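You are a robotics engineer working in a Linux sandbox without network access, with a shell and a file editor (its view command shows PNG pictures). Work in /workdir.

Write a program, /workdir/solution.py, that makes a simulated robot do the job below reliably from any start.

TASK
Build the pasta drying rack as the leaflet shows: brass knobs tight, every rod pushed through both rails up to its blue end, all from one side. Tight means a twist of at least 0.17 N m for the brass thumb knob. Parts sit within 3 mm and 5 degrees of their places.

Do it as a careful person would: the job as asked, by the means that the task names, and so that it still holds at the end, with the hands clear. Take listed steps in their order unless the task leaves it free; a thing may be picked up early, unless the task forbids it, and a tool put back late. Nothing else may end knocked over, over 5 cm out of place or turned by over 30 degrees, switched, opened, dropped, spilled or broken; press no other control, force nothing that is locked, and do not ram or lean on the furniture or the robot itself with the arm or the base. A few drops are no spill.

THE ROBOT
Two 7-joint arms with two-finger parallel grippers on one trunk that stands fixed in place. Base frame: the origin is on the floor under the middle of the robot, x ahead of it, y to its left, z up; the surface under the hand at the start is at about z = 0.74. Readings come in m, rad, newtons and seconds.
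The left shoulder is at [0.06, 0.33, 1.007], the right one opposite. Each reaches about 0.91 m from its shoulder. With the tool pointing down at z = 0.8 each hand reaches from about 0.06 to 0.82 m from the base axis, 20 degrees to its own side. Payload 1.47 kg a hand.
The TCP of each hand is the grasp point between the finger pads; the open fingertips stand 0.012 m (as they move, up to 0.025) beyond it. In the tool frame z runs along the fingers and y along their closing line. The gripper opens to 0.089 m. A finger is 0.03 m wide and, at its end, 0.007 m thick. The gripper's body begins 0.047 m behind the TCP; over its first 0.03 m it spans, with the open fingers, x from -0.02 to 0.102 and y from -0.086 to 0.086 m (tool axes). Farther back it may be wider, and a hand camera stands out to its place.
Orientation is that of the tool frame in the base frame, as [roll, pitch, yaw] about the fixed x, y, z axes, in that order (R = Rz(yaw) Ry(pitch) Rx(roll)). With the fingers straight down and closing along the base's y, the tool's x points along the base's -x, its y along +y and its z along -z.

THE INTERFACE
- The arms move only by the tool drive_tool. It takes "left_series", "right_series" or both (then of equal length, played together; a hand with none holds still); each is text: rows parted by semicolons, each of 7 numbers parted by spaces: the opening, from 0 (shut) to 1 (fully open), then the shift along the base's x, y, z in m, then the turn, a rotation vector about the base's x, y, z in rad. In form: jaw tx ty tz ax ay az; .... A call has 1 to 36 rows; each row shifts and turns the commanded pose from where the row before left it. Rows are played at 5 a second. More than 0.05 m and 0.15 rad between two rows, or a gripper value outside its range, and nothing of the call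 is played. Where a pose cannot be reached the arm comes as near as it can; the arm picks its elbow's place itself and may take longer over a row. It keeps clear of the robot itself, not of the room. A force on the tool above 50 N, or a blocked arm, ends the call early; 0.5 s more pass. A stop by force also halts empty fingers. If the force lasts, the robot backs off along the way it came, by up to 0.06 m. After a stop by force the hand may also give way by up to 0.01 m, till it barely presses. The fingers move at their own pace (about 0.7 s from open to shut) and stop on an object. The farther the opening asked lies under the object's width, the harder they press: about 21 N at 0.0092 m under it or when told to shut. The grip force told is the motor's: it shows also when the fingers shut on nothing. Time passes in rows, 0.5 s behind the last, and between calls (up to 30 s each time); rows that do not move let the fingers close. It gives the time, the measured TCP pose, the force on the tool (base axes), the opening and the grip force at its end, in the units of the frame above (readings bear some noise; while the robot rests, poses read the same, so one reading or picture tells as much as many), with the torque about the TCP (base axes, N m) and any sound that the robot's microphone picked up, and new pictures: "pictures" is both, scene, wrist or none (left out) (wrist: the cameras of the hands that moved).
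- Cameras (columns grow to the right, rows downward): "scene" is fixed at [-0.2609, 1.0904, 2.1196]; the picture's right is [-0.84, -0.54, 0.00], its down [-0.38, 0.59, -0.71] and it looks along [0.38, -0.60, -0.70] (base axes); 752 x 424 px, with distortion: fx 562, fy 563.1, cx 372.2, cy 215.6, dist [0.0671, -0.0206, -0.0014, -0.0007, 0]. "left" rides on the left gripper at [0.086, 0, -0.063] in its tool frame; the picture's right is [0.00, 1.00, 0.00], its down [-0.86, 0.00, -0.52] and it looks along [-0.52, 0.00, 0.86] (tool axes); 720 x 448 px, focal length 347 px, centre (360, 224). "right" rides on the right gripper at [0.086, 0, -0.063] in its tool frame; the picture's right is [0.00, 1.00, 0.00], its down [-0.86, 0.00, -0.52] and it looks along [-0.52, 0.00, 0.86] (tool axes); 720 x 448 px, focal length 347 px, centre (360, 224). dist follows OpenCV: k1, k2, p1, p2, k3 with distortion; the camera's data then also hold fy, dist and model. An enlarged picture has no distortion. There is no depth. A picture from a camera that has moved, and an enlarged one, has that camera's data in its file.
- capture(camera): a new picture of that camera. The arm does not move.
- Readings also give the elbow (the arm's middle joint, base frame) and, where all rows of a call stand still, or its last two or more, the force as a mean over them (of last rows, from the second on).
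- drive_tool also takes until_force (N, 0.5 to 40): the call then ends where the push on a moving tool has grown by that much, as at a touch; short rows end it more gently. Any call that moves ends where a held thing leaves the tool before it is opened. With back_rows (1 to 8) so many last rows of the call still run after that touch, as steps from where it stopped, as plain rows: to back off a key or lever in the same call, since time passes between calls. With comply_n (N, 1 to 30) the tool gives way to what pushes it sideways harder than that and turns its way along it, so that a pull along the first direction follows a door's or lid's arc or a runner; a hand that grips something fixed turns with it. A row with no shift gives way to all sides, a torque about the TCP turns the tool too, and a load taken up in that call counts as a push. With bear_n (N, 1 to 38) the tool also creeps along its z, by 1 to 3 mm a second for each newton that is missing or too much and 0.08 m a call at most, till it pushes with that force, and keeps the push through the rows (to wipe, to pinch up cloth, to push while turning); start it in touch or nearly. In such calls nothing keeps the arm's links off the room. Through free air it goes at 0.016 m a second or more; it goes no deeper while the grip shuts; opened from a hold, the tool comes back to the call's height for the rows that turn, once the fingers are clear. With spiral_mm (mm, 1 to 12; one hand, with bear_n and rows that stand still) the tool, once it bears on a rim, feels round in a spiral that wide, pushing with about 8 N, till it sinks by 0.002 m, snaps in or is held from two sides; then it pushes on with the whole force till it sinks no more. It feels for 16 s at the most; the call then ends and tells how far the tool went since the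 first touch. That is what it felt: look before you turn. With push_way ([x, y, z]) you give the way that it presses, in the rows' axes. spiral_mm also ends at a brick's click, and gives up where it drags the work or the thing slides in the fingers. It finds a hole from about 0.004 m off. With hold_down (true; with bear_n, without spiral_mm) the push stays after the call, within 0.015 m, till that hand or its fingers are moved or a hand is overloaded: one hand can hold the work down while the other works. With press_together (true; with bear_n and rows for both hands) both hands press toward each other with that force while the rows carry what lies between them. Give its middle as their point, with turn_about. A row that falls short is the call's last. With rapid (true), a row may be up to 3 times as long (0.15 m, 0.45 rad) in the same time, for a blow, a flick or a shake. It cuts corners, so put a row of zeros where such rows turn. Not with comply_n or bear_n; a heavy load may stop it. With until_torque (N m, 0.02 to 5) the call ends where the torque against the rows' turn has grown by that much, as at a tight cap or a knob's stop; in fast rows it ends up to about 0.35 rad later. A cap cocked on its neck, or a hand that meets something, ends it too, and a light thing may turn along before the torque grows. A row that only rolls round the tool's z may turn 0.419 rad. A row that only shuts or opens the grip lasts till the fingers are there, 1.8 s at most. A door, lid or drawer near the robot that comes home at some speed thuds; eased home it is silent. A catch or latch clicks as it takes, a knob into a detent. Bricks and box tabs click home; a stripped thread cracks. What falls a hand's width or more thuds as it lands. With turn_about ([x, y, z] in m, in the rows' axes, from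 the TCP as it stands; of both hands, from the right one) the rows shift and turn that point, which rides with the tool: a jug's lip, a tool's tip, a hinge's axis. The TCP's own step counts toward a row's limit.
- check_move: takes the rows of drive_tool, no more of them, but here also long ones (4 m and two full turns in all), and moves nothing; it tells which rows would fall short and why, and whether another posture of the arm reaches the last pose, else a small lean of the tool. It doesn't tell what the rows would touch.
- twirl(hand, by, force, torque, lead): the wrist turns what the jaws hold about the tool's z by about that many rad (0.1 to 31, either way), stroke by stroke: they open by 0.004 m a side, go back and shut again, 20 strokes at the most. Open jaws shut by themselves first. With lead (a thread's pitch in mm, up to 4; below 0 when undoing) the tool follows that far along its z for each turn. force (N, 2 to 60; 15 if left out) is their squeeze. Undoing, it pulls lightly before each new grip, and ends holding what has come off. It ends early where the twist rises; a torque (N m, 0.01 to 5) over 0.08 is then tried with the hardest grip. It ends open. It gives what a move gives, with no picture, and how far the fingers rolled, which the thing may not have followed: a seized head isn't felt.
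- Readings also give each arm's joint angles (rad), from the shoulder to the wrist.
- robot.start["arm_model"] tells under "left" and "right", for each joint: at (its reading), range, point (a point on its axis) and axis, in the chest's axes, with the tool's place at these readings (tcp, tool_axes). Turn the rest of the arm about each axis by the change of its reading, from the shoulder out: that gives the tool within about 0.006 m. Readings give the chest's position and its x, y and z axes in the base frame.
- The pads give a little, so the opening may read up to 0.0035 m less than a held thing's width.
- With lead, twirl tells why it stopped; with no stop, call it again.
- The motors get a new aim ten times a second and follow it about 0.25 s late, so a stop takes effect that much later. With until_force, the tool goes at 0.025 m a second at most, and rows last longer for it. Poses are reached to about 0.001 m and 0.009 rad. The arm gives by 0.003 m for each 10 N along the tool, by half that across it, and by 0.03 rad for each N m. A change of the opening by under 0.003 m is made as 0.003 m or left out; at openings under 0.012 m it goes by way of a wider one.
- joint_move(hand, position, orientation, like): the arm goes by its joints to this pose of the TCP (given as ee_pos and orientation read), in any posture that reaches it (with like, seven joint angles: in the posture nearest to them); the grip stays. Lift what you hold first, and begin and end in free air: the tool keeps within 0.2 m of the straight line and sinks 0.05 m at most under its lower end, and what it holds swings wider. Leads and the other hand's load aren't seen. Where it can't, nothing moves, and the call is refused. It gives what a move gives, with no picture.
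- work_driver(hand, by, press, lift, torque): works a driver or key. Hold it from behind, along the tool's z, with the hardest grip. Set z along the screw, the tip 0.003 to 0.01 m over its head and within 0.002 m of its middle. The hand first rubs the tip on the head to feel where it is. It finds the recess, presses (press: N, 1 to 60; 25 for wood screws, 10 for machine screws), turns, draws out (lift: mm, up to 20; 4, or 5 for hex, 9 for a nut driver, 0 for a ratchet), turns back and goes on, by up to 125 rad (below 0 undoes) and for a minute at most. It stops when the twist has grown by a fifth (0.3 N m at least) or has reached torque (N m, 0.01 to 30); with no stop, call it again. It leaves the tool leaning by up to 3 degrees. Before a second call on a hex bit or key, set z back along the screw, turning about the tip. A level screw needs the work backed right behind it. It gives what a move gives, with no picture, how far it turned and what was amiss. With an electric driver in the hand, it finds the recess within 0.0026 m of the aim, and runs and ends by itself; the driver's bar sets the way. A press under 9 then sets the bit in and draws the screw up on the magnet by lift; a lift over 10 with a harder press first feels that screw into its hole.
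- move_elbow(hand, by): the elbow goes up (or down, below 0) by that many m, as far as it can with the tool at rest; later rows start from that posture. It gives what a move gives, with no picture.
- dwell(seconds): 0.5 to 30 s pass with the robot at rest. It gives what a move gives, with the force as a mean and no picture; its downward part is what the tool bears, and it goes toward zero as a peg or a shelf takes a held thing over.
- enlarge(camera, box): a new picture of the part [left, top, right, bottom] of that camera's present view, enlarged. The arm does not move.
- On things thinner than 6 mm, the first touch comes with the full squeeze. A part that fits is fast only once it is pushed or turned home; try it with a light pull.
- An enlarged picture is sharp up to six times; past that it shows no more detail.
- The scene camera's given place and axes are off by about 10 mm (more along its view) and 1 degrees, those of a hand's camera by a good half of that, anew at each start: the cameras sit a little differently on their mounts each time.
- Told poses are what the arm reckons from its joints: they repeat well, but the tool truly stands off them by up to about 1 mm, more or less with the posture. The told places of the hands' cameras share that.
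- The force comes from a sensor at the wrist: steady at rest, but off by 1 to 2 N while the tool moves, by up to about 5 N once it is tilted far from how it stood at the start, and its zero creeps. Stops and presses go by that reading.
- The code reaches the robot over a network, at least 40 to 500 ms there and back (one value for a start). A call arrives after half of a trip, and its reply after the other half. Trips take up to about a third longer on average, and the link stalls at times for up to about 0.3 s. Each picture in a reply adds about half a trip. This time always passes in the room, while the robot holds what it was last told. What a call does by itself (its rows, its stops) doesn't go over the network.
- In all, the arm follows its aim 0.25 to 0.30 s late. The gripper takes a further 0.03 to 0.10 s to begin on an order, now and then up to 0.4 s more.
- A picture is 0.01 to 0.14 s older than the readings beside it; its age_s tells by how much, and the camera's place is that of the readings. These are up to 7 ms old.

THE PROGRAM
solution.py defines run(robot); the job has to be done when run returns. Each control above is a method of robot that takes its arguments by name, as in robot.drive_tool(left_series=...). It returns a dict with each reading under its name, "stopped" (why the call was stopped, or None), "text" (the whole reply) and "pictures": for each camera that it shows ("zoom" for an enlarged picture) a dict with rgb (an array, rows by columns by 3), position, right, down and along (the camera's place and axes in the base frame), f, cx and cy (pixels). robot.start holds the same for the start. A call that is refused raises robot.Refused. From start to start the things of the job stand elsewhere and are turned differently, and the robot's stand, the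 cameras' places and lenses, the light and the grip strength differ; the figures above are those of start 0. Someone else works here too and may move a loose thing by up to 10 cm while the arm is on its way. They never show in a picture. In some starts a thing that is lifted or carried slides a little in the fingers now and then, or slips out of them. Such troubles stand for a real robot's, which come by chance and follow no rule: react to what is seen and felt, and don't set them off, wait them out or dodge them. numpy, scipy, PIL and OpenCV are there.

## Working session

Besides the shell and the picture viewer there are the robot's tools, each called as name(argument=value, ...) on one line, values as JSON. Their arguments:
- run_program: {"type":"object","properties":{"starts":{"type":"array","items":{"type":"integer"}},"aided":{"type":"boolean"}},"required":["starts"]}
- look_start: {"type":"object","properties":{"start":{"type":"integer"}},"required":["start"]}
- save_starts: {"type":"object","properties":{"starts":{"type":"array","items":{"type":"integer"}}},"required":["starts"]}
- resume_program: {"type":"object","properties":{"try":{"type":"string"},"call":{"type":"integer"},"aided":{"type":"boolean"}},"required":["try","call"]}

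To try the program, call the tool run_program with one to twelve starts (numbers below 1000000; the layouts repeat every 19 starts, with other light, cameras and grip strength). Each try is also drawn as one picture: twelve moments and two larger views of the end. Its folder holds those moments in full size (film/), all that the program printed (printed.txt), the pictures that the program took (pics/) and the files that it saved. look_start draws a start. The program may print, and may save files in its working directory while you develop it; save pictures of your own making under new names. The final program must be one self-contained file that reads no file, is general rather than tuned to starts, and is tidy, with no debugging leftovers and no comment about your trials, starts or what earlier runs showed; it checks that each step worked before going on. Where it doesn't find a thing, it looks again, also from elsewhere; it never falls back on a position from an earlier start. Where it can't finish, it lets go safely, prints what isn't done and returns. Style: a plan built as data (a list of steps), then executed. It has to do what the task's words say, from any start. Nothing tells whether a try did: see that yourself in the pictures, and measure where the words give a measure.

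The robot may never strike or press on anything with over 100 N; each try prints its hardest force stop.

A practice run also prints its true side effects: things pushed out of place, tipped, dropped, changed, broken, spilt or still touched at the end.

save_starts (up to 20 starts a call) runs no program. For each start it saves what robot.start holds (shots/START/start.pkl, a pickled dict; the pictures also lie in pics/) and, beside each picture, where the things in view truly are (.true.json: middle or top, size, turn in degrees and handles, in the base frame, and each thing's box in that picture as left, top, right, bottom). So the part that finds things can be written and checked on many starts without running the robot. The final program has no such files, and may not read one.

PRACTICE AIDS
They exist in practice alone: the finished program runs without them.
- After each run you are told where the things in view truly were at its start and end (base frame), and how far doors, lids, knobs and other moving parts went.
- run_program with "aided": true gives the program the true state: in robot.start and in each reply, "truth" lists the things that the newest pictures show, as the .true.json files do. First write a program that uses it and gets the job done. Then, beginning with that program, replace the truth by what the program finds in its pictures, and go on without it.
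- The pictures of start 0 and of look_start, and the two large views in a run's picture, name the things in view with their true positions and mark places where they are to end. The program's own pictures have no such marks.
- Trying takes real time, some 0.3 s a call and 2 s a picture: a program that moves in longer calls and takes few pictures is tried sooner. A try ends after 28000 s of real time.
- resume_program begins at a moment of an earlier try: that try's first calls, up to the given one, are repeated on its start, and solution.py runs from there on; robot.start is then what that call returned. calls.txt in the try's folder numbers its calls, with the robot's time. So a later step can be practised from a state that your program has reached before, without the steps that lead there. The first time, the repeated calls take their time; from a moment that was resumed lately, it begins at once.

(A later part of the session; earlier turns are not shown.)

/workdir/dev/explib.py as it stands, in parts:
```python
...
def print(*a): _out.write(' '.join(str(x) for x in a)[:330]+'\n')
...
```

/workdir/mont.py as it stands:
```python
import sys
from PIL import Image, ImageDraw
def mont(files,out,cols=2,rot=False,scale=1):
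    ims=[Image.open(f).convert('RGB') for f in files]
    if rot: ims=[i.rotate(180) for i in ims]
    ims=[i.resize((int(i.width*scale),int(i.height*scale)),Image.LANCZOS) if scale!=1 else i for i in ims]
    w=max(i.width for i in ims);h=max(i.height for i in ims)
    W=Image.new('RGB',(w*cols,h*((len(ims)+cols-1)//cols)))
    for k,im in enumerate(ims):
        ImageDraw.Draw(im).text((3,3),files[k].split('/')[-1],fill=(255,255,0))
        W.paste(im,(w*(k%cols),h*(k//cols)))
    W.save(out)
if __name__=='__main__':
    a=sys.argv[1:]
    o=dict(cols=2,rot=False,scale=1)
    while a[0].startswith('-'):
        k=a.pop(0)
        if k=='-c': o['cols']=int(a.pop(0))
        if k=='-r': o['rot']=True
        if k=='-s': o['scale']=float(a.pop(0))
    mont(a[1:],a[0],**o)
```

```bash
cd /workdir; cat dev/data.py; cat dev/t_det.py; cat dev/t_cal.py; cat dev/t6.py dev/t7.py dev/t8.py; cat dev/fake.py
```

```text
import sys,os,pickle,json,glob,types,numpy as np,cv2
from PIL import Image
ROOT='/workdir'
def load_src(files='a_geometry b_arm b_shapes c_parts d_eyes'):
    m=types.ModuleType('sol');sys.modules['sol']=m
    for f in files.split(): exec(compile(open(f'{ROOT}/src/{f}.py').read(),f'{ROOT}/src/{f}.py','exec'),m.__dict__)
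    return m
sol=load_src(os.environ.get('SRC','a_geometry b_arm b_shapes c_parts d_eyes'));globals().update({k:v for k,v in sol.__dict__.items() if not k.startswith('__')})
np.set_printoptions(precision=4,suppress=True,linewidth=200)
S13=[1,3,4,6,8,9,11,12,13,14,15,18]
class FArm:
    def __init__(s,side): s.side=side;s.mount=CAMERA_MOUNT;s.gap=.0889;s.table_chroma=None
    def reading(s,n): return s.gap
def truth_thing(t):
    n=t['name'];P=shift(*t['centre'])
    if 'base' in n: return Thing(BASE,P@shift(z=.014)@turn(z=(t['yaw']+180)%180-90))
    if 'leg' in n and t['tilt']<5: return Thing(LEG,P@shift(z=.053)@turn(z=t['yaw']))
    if 'rail' in n and t['tilt']<5: return Thing(RAIL,P@turn(z=t['yaw']+90))
    if 'knob' in n and t['tilt']<5: return Thing(KNOB,P@shift(z=.007))
    if 'rod' in n: return Thing(ROD,P@turn(z=(t['yaw']+90)%180)@shift(x=-.0975))
class Shot:
    def view(s):
        s.arm.gap=s.gap;s.rgb=np.array(Image.open(s.file).convert('RGB'));return View({**s.pic,'rgb':s.rgb},s.arm)
    def things(s,part=None): return [x for x in map(truth_thing,s.truth) if x and part in(None,x.part)]
def shots(run):
    d=f'{ROOT}/runs/{run}';log=pickle.load(open(d+'/log.pkl','rb'));arms={h:FArm(h) for h in('left','right')}
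    files=sorted(f for f in glob.glob(d+'/pics/*.png') if 'scene' not in f);out=[]
    for i,l in enumerate(log):
        r=l['reply']
        for cam in sorted(c for c in r.get('pictures') or {} if c!='scene'):
            s=Shot();s.file=files[len(out)];assert cam in s.file,(cam,s.file);s.pic=r['pictures'][cam];s.i=i
            if cam=='zoom':
                p=[o for o in out if not o.zoom][-1];s.side,s.gap,s.tag,s.truth,s.load,s.reply=p.side,p.gap,p.tag,p.truth,p.load,p.reply
            else: s.side,s.gap,s.tag,s.truth,s.load,s.reply=cam,r[cam+'_finger_gap'],l.get('tag') or l['name'],r.get('truth') or [],l.get('load'),r
            s.zoom=cam=='zoom';s.arm=arms[s.side];out.append(s)
    if os.path.exists(d+'/mounts.pkl'):
        for h,m in pickle.load(open(d+'/mounts.pkl','rb')).items(): arms[h].mount=m
    return out,arms
def draw(view,things,others=(),scale=2,box=None,dot=2,rgb=None):
    im=cv2.resize(np.clip(view.image if rgb is None else rgb,0,255).astype('u1'),None,fx=scale,fy=scale,interpolation=cv2.INTER_CUBIC)
    for t in things:
        e=view.edges_of(t,[o for o in [*things,*others] if o is not t])
        for u in view.project(e[:,:3]):
            cv2.circle(im,tuple(int(v) for v in((u+.5)*scale-.5)*16),dot*16,(255,0,255),-1,cv2.LINE_AA,4)
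    if box is not None:
        px=view.project(box);c=((px.min(0)+px.max(0))/2*scale).astype(int);h=max(int(np.ptp(px,axis=0).max()*scale*.6),30)
        im=cv2.getRectSubPix(im,(2*h,2*h),(float(np.clip(c[0],0,im.shape[1]-1)),float(np.clip(c[1],0,im.shape[0]-1))))
    return im
def sheet(ims,cols=3,w=600,h=None,labels=None,out='/tmp/m.png'):
    h=h or int(w*ims[0].shape[0]/ims[0].shape[1]);W=np.zeros((h*((len(ims)+cols-1)//cols),w*cols,3),'u1')
    for k,im in enumerate(ims):
        s=min(w/im.shape[1],h/im.shape[0]);im=cv2.resize(im,(int(im.shape[1]*s),int(im.shape[0]*s)),interpolation=cv2.INTER_AREA if s<1 else cv2.INTER_CUBIC)
        if im.ndim==2: im=np.dstack([im]*3)
        if labels: cv2.putText(im,str(labels[k]),(3,14),0,.5,(255,255,0),1,cv2.LINE_AA)
        W[h*(k//cols):h*(k//cols)+im.shape[0],w*(k%cols):w*(k%cols)+im.shape[1]]=im
    Image.fromarray(W).save(out)
def six(P): return np.r_[origin(P)*1000,np.degrees(rotation_vector(P))]
from itertools import product
cube=np.array(list(product((-1,1),repeat=3)))
def delta(A,B): return np.r_[(origin(B)-origin(A))*1000,np.degrees(rotation_vector(B@inverse(A)))]
from data import *
import time
real=sol.fit
for n in map(int,sys.argv[1:]) if sys.argv[1:] else S13:
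    S,arms=shots(f'013_start{n}')
    for s in S[:2]: s.view().tint
    first=next(i for i,s in enumerate(S) if s.tag=='survey')
    ss=S[2:7]+S[first:first+4];V=[s.view() for s in ss];others=ss[0].things(BASE)
    for p in (LEG,RAIL,KNOB,ROD):
        T=[t for s in S[:first+4] for t in s.things(p)];t0=time.time();out=[]
        src=open(ROOT+'/src/d_eyes.py').read();src=src[src.index('def find('):].replace('    found = []','    find.rated=rated;found=[]');exec(src,sol.__dict__)
        F=sol.find(p,p.rests,V,others,p.count)
        rated=sorted(sol.find.rated,key=lambda p:-p[0])
        print(n,p.name,round(time.time()-t0,1),len(F),' '.join(f'{r:.2f}/{min(distance(x.pose,t.pose) for x in T)*1e3:.0f}'+('*' if t in F else '') for r,t in rated if t in F or not overlaps(t,F) and r>.7),'| 2nd',max([round(r,2) for r,t in rated if t not in F and overlaps(t,F)],default=0))
        others+=F
        if p is LEG: others.append(Thing(STAND,shift(*np.mean([origin(l.pose)[:2] for l in F],0),.74)))
from data import *
import time
for n in S13:
    S,arms=shots(f'013_start{n}')
    for h,arm in arms.items():
        arm.mount=CAMERA_MOUNT;ss=[s for s in S if s.tag=='cal' and s.side==h];V=[s.view() for s in ss];b=ss[0].things(BASE)[0];t=time.time()
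        m,sup=fit([b],V,[],ON_TABLE,(.035,.025,.014,.008,.004,.002,.0015),mount_spread=(10,10,10,1,1,1))
        print(n,h,six(inverse(CAMERA_MOUNT)@arm.mount).round(2),six(inverse(b.pose)@m@b.pose).round(2),round(sup,2),round(time.time()-t,2))
    pickle.dump({h:a.mount for h,a in arms.items()},open(f'{ROOT}/runs/013_start{n}/mounts.pkl','wb'))
from data import *
from itertools import product
cube=np.array(list(product((-1,1),repeat=3)))
ims=[];lab=[]
for n in S13:
    S,arms=shots(f'013_start{n}');out=[]
    for s in [s for s in S if s.tag=='inspect leg'][:4]:
        v=s.view();legs=[l for l in s.things(LEG) if l.pose[2,3]<.891]
        k=min(legs,key=lambda k:k.pose[0,3]);t=Thing(LEG,shift(*np.random.randn(2)*.003)@k.pose)
        m,sup=fit([t],[v],[l for l in legs if l is not k],(5,5,1,.3,.3,5));t.pose=m@t.pose
        e=six(inverse(frame(np.eye(3),origin(k.pose)))@t.pose@inverse(frame(k.pose[:3,:3])))
        out.append(f'{e[[0,1,2,5]].round(1)} {sup:.2f}')
    print(n,*out)
    ims.append(draw(v,[t],scale=6,box=place(t.pose,cube*(.01,.01,.04)-(0,0,.01))))
sheet(ims,6,310,310)
from data import *
tot=0;ims=[];lab=[]
for n in S13:
    S,arms=shots(f'013_start{n}');out=[]
    for i,s in enumerate(S):
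        if s.tag!='hover leg' or s.zoom: continue
        v=s.view();V=[v,S[i+1].view()];t=Thing(LEG,v.tool@s.load);P0=t.pose
        piv=v.tool@shift(z=.012);piv=frame((v.tool@s.load)[:3,:3],origin(piv))
        r=[]
        for views,off in ((V,0),(V,.015),(V[:1],.015)):
            t.pose=shift(z=off)@P0
            m,sup=fit([t],views,[],(1.5,.5,10,.3,2.5,.5),piv);t.pose=m@t.pose
            d=six(inverse(P0@shift(z=-.143))@t.pose@shift(z=-.143));r.append(np.r_[d[[0,1,2,4]],sup])
            if off==0: im=draw(V[1],[t],scale=1);im2=draw(V[0],[t],scale=2,box=place(t.pose,[(0,0,.02),(0,0,-.143)]))
        out.append(1);tot+=1
        if np.ptp(np.array(r)[:,0])>1 or abs(r[0][3])>1.1: print(n,*[x.round(2) for x in r])
        if len(out)==2 and len(ims)<18: ims+=[im[:,130:590],im2]
sheet(ims,6,310,310)
print(tot)
from data import *
ims=[];lab=[]
for n in S13:
    S,arms=shots(f'013_start{n}');out=[]
    for i,s in enumerate(S):
        if s.tag=='hover knob' and s.zoom:
            v=s.view();P0=v.tool@s.load;r=[]
            for off in (0,.005):
                t=Thing(KNOB,shift(z=off)@P0)
                m,sup=fit([t],[v],[],(1.5,.7,4,1,4,.01),t.pose);t.pose=m@t.pose;r.append(np.r_[six(inverse(P0)@t.pose)[:5],sup].round(2))
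            print(n,'knob',round(split_pose(v.tool)[1].__abs__().max()),*r)
        if s.tag=='hover rail':
            v=s.view();P0=v.tool@s.load;r=[]
            for off in (0,.005):
                t=Thing(RAIL,shift(z=off)@P0)
                m,sup=fit([t],[v],[],(.01,.7,4,.3,4,.5),t.pose);t.pose=m@t.pose;r.append(np.r_[six(inverse(P0)@t.pose)[1:],sup].round(2))
            print(n,'   rail',*r)
            if len(ims)<12 and i%2: ims.append(draw(v,[t],scale=1))
sheet(ims,4,460)
# kinematic stand-in for the robot: checks row limits and reach, no physics
import sys,os,pickle,json,numpy as np
from scipy.spatial.transform import Rotation as Rot
src=open('solution.py').read();os.makedirs('/tmp/fake',exist_ok=True);root=os.getcwd();os.chdir('/tmp/fake')
def trial(i):
    G={'__name__':'sol'};import types;m=types.ModuleType('sol');sys.modules['sol']=m;exec(compile(src,'solution.py','exec'),m.__dict__);G=m.__dict__
    d=pickle.load(open(f'{root}/shots/{i}/start.pkl','rb'));th={}
    for c in('scene','left','right'):
        for t in json.load(open(f'{root}/shots/{i}/pics/000_{c}.true.json'))['things']: th[t['name'],tuple(t['centre'])]=t
    th=list(th.values());kn=[t for t in th if 'knob' in t['name']]
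    for t in kn[:4-len(kn)]: th.append({**t,'centre':[t['centre'][0]-.02,t['centre'][1]+.1,.747]})
    class F:
        Refused=KeyError
        def __init__(s):
            s.P={h:G['frame'](Rot.from_euler('xyz',d[h+'_orientation']).as_matrix(),d[h+'_ee_pos']) for h in('left','right')};s.gap={'left':.0889,'right':.0889};s.t=0;s.start=s.rep(['left','right']);s.B=None
        def rep(s,pics=()):
            r={'time':round(s.t,1),'text':'time','stopped':None,'chest position':[0,0,1.007],'truth':th,'pictures':{}}
            for h,P in s.P.items():
                r[h+'_ee_pos']=P[:3,3].copy();r[h+'_orientation']=Rot.from_matrix(P[:3,:3]).as_euler('xyz');r[h+'_finger_gap']=s.gap[h]
                C=P@G['CAMERA_MOUNT']
                if h in pics: r['pictures'][h]=dict(rgb=np.zeros((448,720,3)),f=347,cx=360,cy=224,position=C[:3,3],right=C[:3,0],down=C[:3,1],along=C[:3,2])
            return r
        def drive_tool(s,pictures,**kw):
            h='left' if 'left_series' in kw else 'right';rows=[np.array(r.split(),float) for r in kw[h+'_series'].split(';')];assert len(rows)<=36
            x0=s.P[h][0,3]
            for r in rows:
                w=np.linalg.norm(r[4:]);assert np.linalg.norm(r[1:4])<=.05 and (w<=.15 or w<=.419 and not r[1:4].any()),r
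                s.P[h]=G['frame'](Rot.from_rotvec(r[4:]).as_matrix()@s.P[h][:3,:3],s.P[h][:3,3]+r[1:4]);s.t+=.2
                a=G['Arm'].__new__(G['Arm']);a.shoulder=np.array([.06,.33 if h=='left' else -.33,1.007])
                if a.stretch(s.P[h])>.645: print(i,'STRETCH',a.stretch(s.P[h]),s.P[h][:3,3])
                if abs(a.roll(s.P[h]))>150 and s.t>8: print(i,'ROLL',a.roll(s.P[h]))
                if r[0]==0 and s.gap[h]>.028: s.gap[h]=s.gap[h]-.014
                elif r[0]>0: s.gap[h]=r[0]*.0889
            if s.gap[h]>.08 and s.P[h][2,3]<.79 and s.P[h][0,3]<x0-.009 and abs(rows[0][3])<1e-3:
                b=[t for t in th if 'base' in t['name']][0];b['centre'][0]+=s.P[h][0,3]-x0+.006
            s.t+=.6;return s.rep([h] if pictures!='none' else [])
        def joint_move(s,hand,position,orientation,like): s.P[hand]=G['frame'](Rot.from_euler('xyz',orientation).as_matrix(),position);s.t+=3;return s.rep()
        def twirl(s,**kw): s.t+=30;r=s.rep();r['stopped']='torque';return r
        def enlarge(s,camera,box): r=s.rep([camera]);r['pictures']={'zoom':r['pictures'][camera]};return r
    G['run'](F());G['_out'].close()
    return open('out.txt').read()
for i in map(int,sys.argv[2:]):
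    o=trial(i).split('\n');import re
    print('#####',i);print('\n'.join(l[:200] for l in o if re.search(sys.argv[1],l)))
```

View /workdir/start0/pics/000_scene.png

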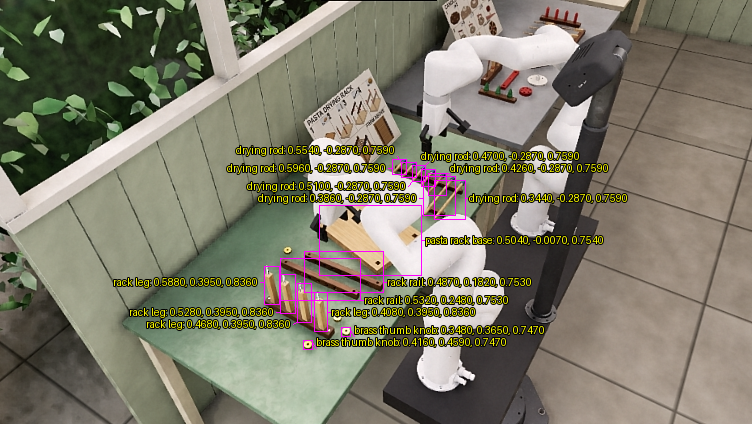

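```bash
cd /workdir; ls runs; ls runs/012_start0 runs/012_start0/pics | head -80; python3 -c "
import pickle
L=pickle.load(open('runs/012_start0/log.pkl','rb'))
for l in L: print(l['tag'],l['hand'],l['box'],list(l['pic'].keys()) if l['pic'] else None, l['read'].get('right_finger_gap') if l['read'] else None)
" | head -50
```

```text
002_start0
003_start0
004_start0
005_start0
005_start19
005_start38
006_start0
007_start0
008_start0
009_start0
009_start19
009_start38
010_start0
011_start0
012_start0
013_start1
013_start11
013_start12
013_start13
013_start14
013_start15
013_start18
013_start3
013_start4
013_start6
013_start8
013_start9
runs/012_start0:
calls.txt
film
film.png
log.pkl
out.txt
pics
printed.txt
solution.py

runs/012_start0/pics:
147_right.json
147_right.png
151_right.json
151_right.png
155_right.json
155_right.png
156_zoom.json
156_zoom.png
162_right.json
162_right.png
166_right.json
166_right.png
169_right.json
169_right.png
173_right.json
173_right.png
177_right.json
177_right.png
178_zoom.json
178_zoom.png
184_right.json
184_right.png
188_right.json
188_right.png
191_right.json
191_right.png
194_right.json
194_right.png
199_right.json
199_right.png
200_zoom.json
200_zoom.png
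205_right.json
205_right.png
210_right.json
210_right.png
pre right None ['position', 'right', 'down', 'along', 'f', 'cx', 'cy', 'age_s', 'rgb'] 0.0296
rodgrip right None ['position', 'right', 'down', 'along', 'f', 'cx', 'cy', 'age_s', 'rgb'] 0.0161
hover right None ['position', 'right', 'down', 'along', 'f', 'cx', 'cy', 'age_s', 'rgb'] 0.0161
hoverz right [280, 328, 440, 448] ['position', 'right', 'down', 'along', 'f', 'cx', 'cy', 'age_s', 'rgb'] 0.0161
seated right None ['position', 'right', 'down', 'along', 'f', 'cx', 'cy', 'age_s', 'rgb'] 0.0161
after right None ['position', 'right', 'down', 'along', 'f', 'cx', 'cy', 'age_s', 'rgb'] 0.0237
pre right None ['position', 'right', 'down', 'along', 'f', 'cx', 'cy', 'age_s', 'rgb'] 0.0296
rodgrip right None ['position', 'right', 'down', 'along', 'f', 'cx', 'cy', 'age_s', 'rgb'] 0.0161
hover right None ['position', 'right', 'down', 'along', 'f', 'cx', 'cy', 'age_s', 'rgb'] 0.0161
hoverz right [280, 328, 440, 448] ['position', 'right', 'down', 'along', 'f', 'cx', 'cy', 'age_s', 'rgb'] 0.0161
seated right None ['position', 'right', 'down', 'along', 'f', 'cx', 'cy', 'age_s', 'rgb'] 0.0161
after right None ['position', 'right', 'down', 'along', 'f', 'cx', 'cy', 'age_s', 'rgb'] 0.0239
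pre right None ['position', 'right', 'down', 'along', 'f', 'cx', 'cy', 'age_s', 'rgb'] 0.0289
rodgrip right None ['position', 'right', 'down', 'along', 'f', 'cx', 'cy', 'age_s', 'rgb'] 0.0161
hover right None ['position', 'right', 'down', 'along', 'f', 'cx', 'cy', 'age_s', 'rgb'] 0.0161
hoverz right [280, 328, 440, 448] ['position', 'right', 'down', 'along', 'f', 'cx', 'cy', 'age_s', 'rgb'] 0.0161
seated right None ['position', 'right', 'down', 'along', 'f', 'cx', 'cy', 'age_s', 'rgb'] 0.0161
after right None ['position', 'right', 'down', 'along', 'f', 'cx', 'cy', 'age_s', 'rgb'] 0.0239
```

```bash
cd /workdir; cat dev/e7.py; cat runs/013_start1/out.txt | head -120
```

```text
def run(robot):
  b=Bot(robot)
  try:
    h='left'
    b.cmd[h]=(b.cmd[h][0],ori(angles(b.cmd[h][1],h)[0]))
    b.to(h,b.cmd[h][0]+[0,0,0.08]); b.to(h,[0.4,0.35,1.05],180)
    h='right'
    c=np.array([0.5043,-0.0069,0.906]);yaw=-14.03
    R=ry(-15)*ori(-270,25)
    b.take(robot.joint_move(hand=h,position=[0.40,-0.38,1.0],orientation=list(R.as_euler('xyz')),like=[0.3,0,0,1.8,0,1.5,1.5]),h,'jm')
    b.cmd[h]=(np.array([0.40,-0.38,1.0]),R);print(b.r[h+'_joint angles'])
    for x,k in ((0.344,3),(0.596,2),(0.386,1)):
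        cap=np.array([x,-0.3845,0.759])
        off=ry(-15).apply([0,-0.0245,0.0156])
        g=cap+off
        b.go(h,g+ry(-15).apply([0,0,0.12]),R,jaw=0.33)
        b.look(h,g+ry(-15).apply([0,0,0.05]),tag='pre')
        b.go(h,g,step=0.02,tag='at')
        b.rel(h,jaw=0,tag='grip')
        b.look(h,tag='rodgrip');b.show('rod')
        b.go(h,g+ry(-15).apply([0,0,0.03]),step=0.015,tag='lift')
        u=rz(yaw).apply([0,1,0])
        seat=c+rz(yaw).apply([0.032*k,-0.094,0])+rz(yaw).apply(off)
        R2=rz(yaw)*R
        b.go(h,[g[0]-0.02,g[1],0.921],tag='up')
        b.go(h,seat-u*0.222,R2)
        b.look(h,tag='hover',box=[280,328,440,448]);b.show('rod')
        print(b.r[h+'_joint angles'])
        for d in (0.04,0.14,0.03,0.017):
            r=b.rel(h,u*d,n=int(d/0.005),until_force=5,tag='in')
            print('   to go',(seat-b.pose(h)[0])@u)
            if r['stopped']: break
        b.look(h,tag='seated');b.show('rod');b.show('base')
        b.rel(h,jaw=0.27,tag='open')
        b.rel(h,-u*0.04+[0,0,0.02],n=2)
        b.look(h,b.cmd[h][0]-u*0.08+[0,0,0.05],tag='after');b.show('rod')
  except SystemExit: pass
  b.save()
===  get_ready None t 0 call 0
===  calibrate right t 8.8 call 4
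===  calibrate left t 28.5 call 14
===  survey None t 51.7 call 25
loose [('knob', [0.378, 0.265, 0.754]), ('knob', [0.595, 0.442, 0.754]), ('rail', [0.422, 0.171, 0.753]), ('rail', [0.446, 0.11, 0.753]), ('leg', [0.588, 0.345, 0.889]), ('leg', [0.528, 0.345, 0.889]), ('leg', [0.468, 0.345, 0.889]), ('leg', [0.408, 0.345, 0.889])]
===  draw_in None t 64.0 call 33
pull 0.0
===  mount ('leg', (1, -1)) t 64.0 call 33
grasp leg 2.07 lean [ -0. -10.  -0.] rolls -2 -41 room 0.022
    held leg [-2.3 -1.4 -0.3] yaw -174.0 96 tilt 0
   SLID
inserted leg (1, -1) False [ 0.6 -0.2 -0.4]
    check leg [-0.2  0.2  0. ] yaw -174.0 6 tilt 0
===  mount ('leg', (1, 1)) t 85.7 call 47
grasp leg 1.17 lean [0. 0. 0.] rolls -2 38 room 0.011
    held leg [-0.4  0.4 -0.5] yaw -84.0 -174 tilt 1
inserted leg (1, 1) True [-0.1  0.1 -0.3]
    check leg [-0.4  0.1  0. ] yaw -84.0 6 tilt 0
===  mount ('leg', (-1, -1)) t 108.7 call 61
grasp leg 1.11 lean [0. 0. 0.] rolls -2 -21 room 0.011
    held leg [-1.5 -1.7 -0.3] yaw -174.0 96 tilt 0
inserted leg (-1, -1) True [-0.3 -0.9 -0. ]
    check leg [ 0.4 -1.1  0. ] yaw -174.0 6 tilt 0
===  mount ('leg', (-1, 1)) t 131.1 call 75
grasp leg 0.93 lean [0. 0. 0.] rolls -2 -30 room 0.097
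    held leg [-2.3 -2.2 -0.3] yaw -174.0 96 tilt 1
   SLID
inserted leg (-1, 1) True [-0.6 -0.  -0.2]
    check leg [-0.8 -1.2  0. ] yaw -174.0 6 tilt 0
===  mount ('rail', -1) t 154.2 call 89
grasp rail 1.22 lean [0. 0. 0.] rolls 28 58 room 0.026
    held rail [ 0.3  0.3 -0.1] yaw -84.0 -174 tilt 1
inserted rail -1 False [-0.6  0.5 -0.1]
    check rail [ 1.1 -0.5  0. ] yaw -84.0 6 tilt 0
===  mount ('rail', 1) t 176.1 call 102
grasp rail 0.9 lean [-0.  0.  0.] rolls 33 47 room 0.06
    held rail [ 0.7  0.3 -0. ] yaw -84.0 -174 tilt 0
inserted rail 1 True [-0.1  0.9 -0.1]
    check rail [-0.1 -0.5  0. ] yaw -84.0 6 tilt 0
===  mount ('knob', (1, -1)) t 197.2 call 115
grasp knob 2.58 lean [ -3. -10.  -0.] rolls -3 4 room 0.028
    held knob [ 0.1 -0.7 -0.3] yaw -3.0 141 tilt 1
inserted knob (1, -1) True [-0.8 -0.3  0.3]
    check knob [-0.2  0.2  0.2] yaw -3.0 6 tilt 0
===  tighten (1, -1) t 217.7 call 129
    check knob [-0.2  0.2  0.2] yaw -3.0 6 tilt 0
twirl right 4.887 3 the twist at the wrist rose to the torque asked for []
    check knob [0.8 0.2 0. ] yaw -21.0 6 tilt 0
===  mount ('knob', (1, 1)) t 308.1 call 153
grasp knob 1.03 lean [-0.  0.  0.] rolls 3 8 room 0.042
    held knob [-0.7 -0.7  0.2] yaw 138.0 156 tilt 1
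inserted knob (1, 1) True [-0.4 -1.   0. ]
    check knob [-0.4  0.1  0.2] yaw 138.0 6 tilt 0
===  tighten (1, 1) t 330.5 call 168
    check knob [-0.4  0.1  0.2] yaw 138.0 6 tilt 0
twirl left 4.922 4 the twist at the wrist rose to the torque asked for []
    check knob [-0.4  0.1  0. ] yaw 119.0 6 tilt 0
===  mount ('knob', (-1, -1)) t 427.7 call 191
loose []
MISHAP no knob is to be seen t 440.8
===  mount ('knob', (-1, -1)) t 440.8 call 199
loose []
MISHAP no knob is to be seen t 455.6
===  mount ('knob', (-1, -1)) t 455.6 call 207
loose []
MISHAP no knob is to be seen t 466.9
===  tighten (-1, -1) t 466.9 call 215
Traceback (most recent call last):
  File "solution.py", line 668, in run
    getattr(builder, action)(job)
    ~~~~~~~~~~~~~~~~~~~~~~~~^^^^^
  File "solution.py", line 595, in tighten
    top = origin(self.base @ self.mounted[KNOB, corner])
                             ~~~~~~~~~~~~^^^^^^^^^^^^^^
KeyError: (Part(name='knob', boxes=[((0, 0, -0.007), (0.022, 0.022, 0.014))], width=0.024, grasps=[(array([[-1.    ,  0.    ,  0.    , -0.    ],
       [ 0.    ,  1.    ,  0.    ,  0.    ],
       [-0.    ,  0.    , -1.    ,  0.0125],
       [ 0.    ,  0.    ,  0.    ,  1.    ]]), 0.0), (array([[-0.9848,  0.    , -0.1736,  0.0001],
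       [ 0.    ,  1.    ,  0.    ,  0.    ],
       [ 0.1736,  0.    , -0.9848,  0.0147],
       [ 0.    ,  0.    ,  0.    ,  1.    ]]), 1.0), (array([[-0.9397,  0.    , -0.342 ,  0.0005],
       [ 0.    ,  1.    ,  0.    ,  0.    ],
       [ 0.342 ,  0.    , -0.9397,  0.0162],
       [ 0.    ,  0.    ,  0.    ,  1.    ]]), 2.0), (array([[-0.866 ,  0.    , -0.5   ,  0.0048],
       [ 0.    ,  1.    ,  0.    ,  0.    ],
       [ 0.5   ,  0.    , -0.866 ,  0.0169],
       [ 0.    ,  0.    ,  0.    ,  1.    ]]), 3.0), (array([[-0.766 ,  0.    , -0.6428,  0.009 ],
       [ 0.    ,  1.    ,  0.    ,  0.    ],
       [ 0.6428,  0.    , -0.766 ,  0.0166],
       [ 0.    ,  0.    ,  0.    ,  1.    ]]), 4.0)], turns=[array([[1., 0., 0., 0.],
       [0., 1., 0., 0.],
       [0., 0., 1., 0.],
       [0., 0., 0., 1.]]), array([[ 0.9659, -0.2588,  0.    ,  0.    ],
       [ 0.2588,  0.9659,  0.    ,  0.    ],
       [ 0.    ,  0.    ,  1.    ,  0.    ],
       [ 0.    ,  0.    ,  0.    ,  1.    ]]), array([[ 0.866, -0.5  ,  0.   ,  0.   ],
       [ 0.5  ,  0.866,  0.   ,  0.   ],
       [ 0.   ,  0.   ,  1.   ,  0.   ],
       [ 0.   ,  0.   ,  0.   ,  1.   ]]), array([[ 0.7071, -0.7071,  0.    ,  0.    ],
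       [ 0.7071,  0.7071,  0.    ,  0.    ],
       [ 0.    ,  0.    ,  1.    ,  0.    ],
       [ 0.    ,  0.    ,  0.    ,  1.    ]]), array([[ 0.5  , -0.866,  0.   ,  0.   ],
       [ 0.866,  0.5  ,  0.   ,  0.   ],
       [ 0.   ,  0.   ,  1.   ,  0.   ],
       [ 0.   ,  0.   ,  0.   ,  1.   ]]), array([[ 0.2588, -0.9659,  0.    ,  0.    ],
       [ 0.9659,  0.2588,  0.    ,  0.    ],
       [ 0.    ,  0.    ,  1.    ,  0.    ],
       [ 0.    ,  0.    ,  0.    ,  1.    ]]), array([[ 0., -1.,  0.,  0.],
       [ 1.,  0.,  0.,  0.],
       [ 0.,  0.,  1.,  0.],
       [ 0.,  0.,  0.,  1.]]), array([[-0.2588, -0.9659,  0.    ,  0.    ],
       [ 0.9659, -0.2588,  0.    ,  0.    ],
       [ 0.    ,  0.    ,  1.    ,  0.    ],
       [ 0.    ,  0.    ,  0.    ,  1.    ]]), array([[-0.5  , -0.866,  0.   ,  0.   ],
       [ 0.866, -0.5  ,  0.   ,  0.   ],
       [ 0.   ,  0.   ,  1.   ,  0.   ],
       [ 0.   ,  0.   ,  0.   ,  1.   ]]), array([[-0.7071, -0.7071,  0.    ,  0.    ],
       [ 0.7071, -0.7071,  0.    ,  0.    ],
       [ 0.    ,  0.    ,  1.    ,  0.    ],
       [ 0.    ,  0.    ,  0.    ,  1.    ]]), array([[-0.866, -0.5  ,  0.   ,  0.   ],
```

```bash
cd /workdir; P=runs/012_start0/pics; python3 mont.py -c 3 -s 0.9 /tmp/m.png $P/147_right.png $P/151_right.png $P/155_right.png $P/156_zoom.png $P/162_right.png $P/166_right.png $P/199_right.png $P/200_zoom.png $P/210_right.png
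```

```text
(no output)
```

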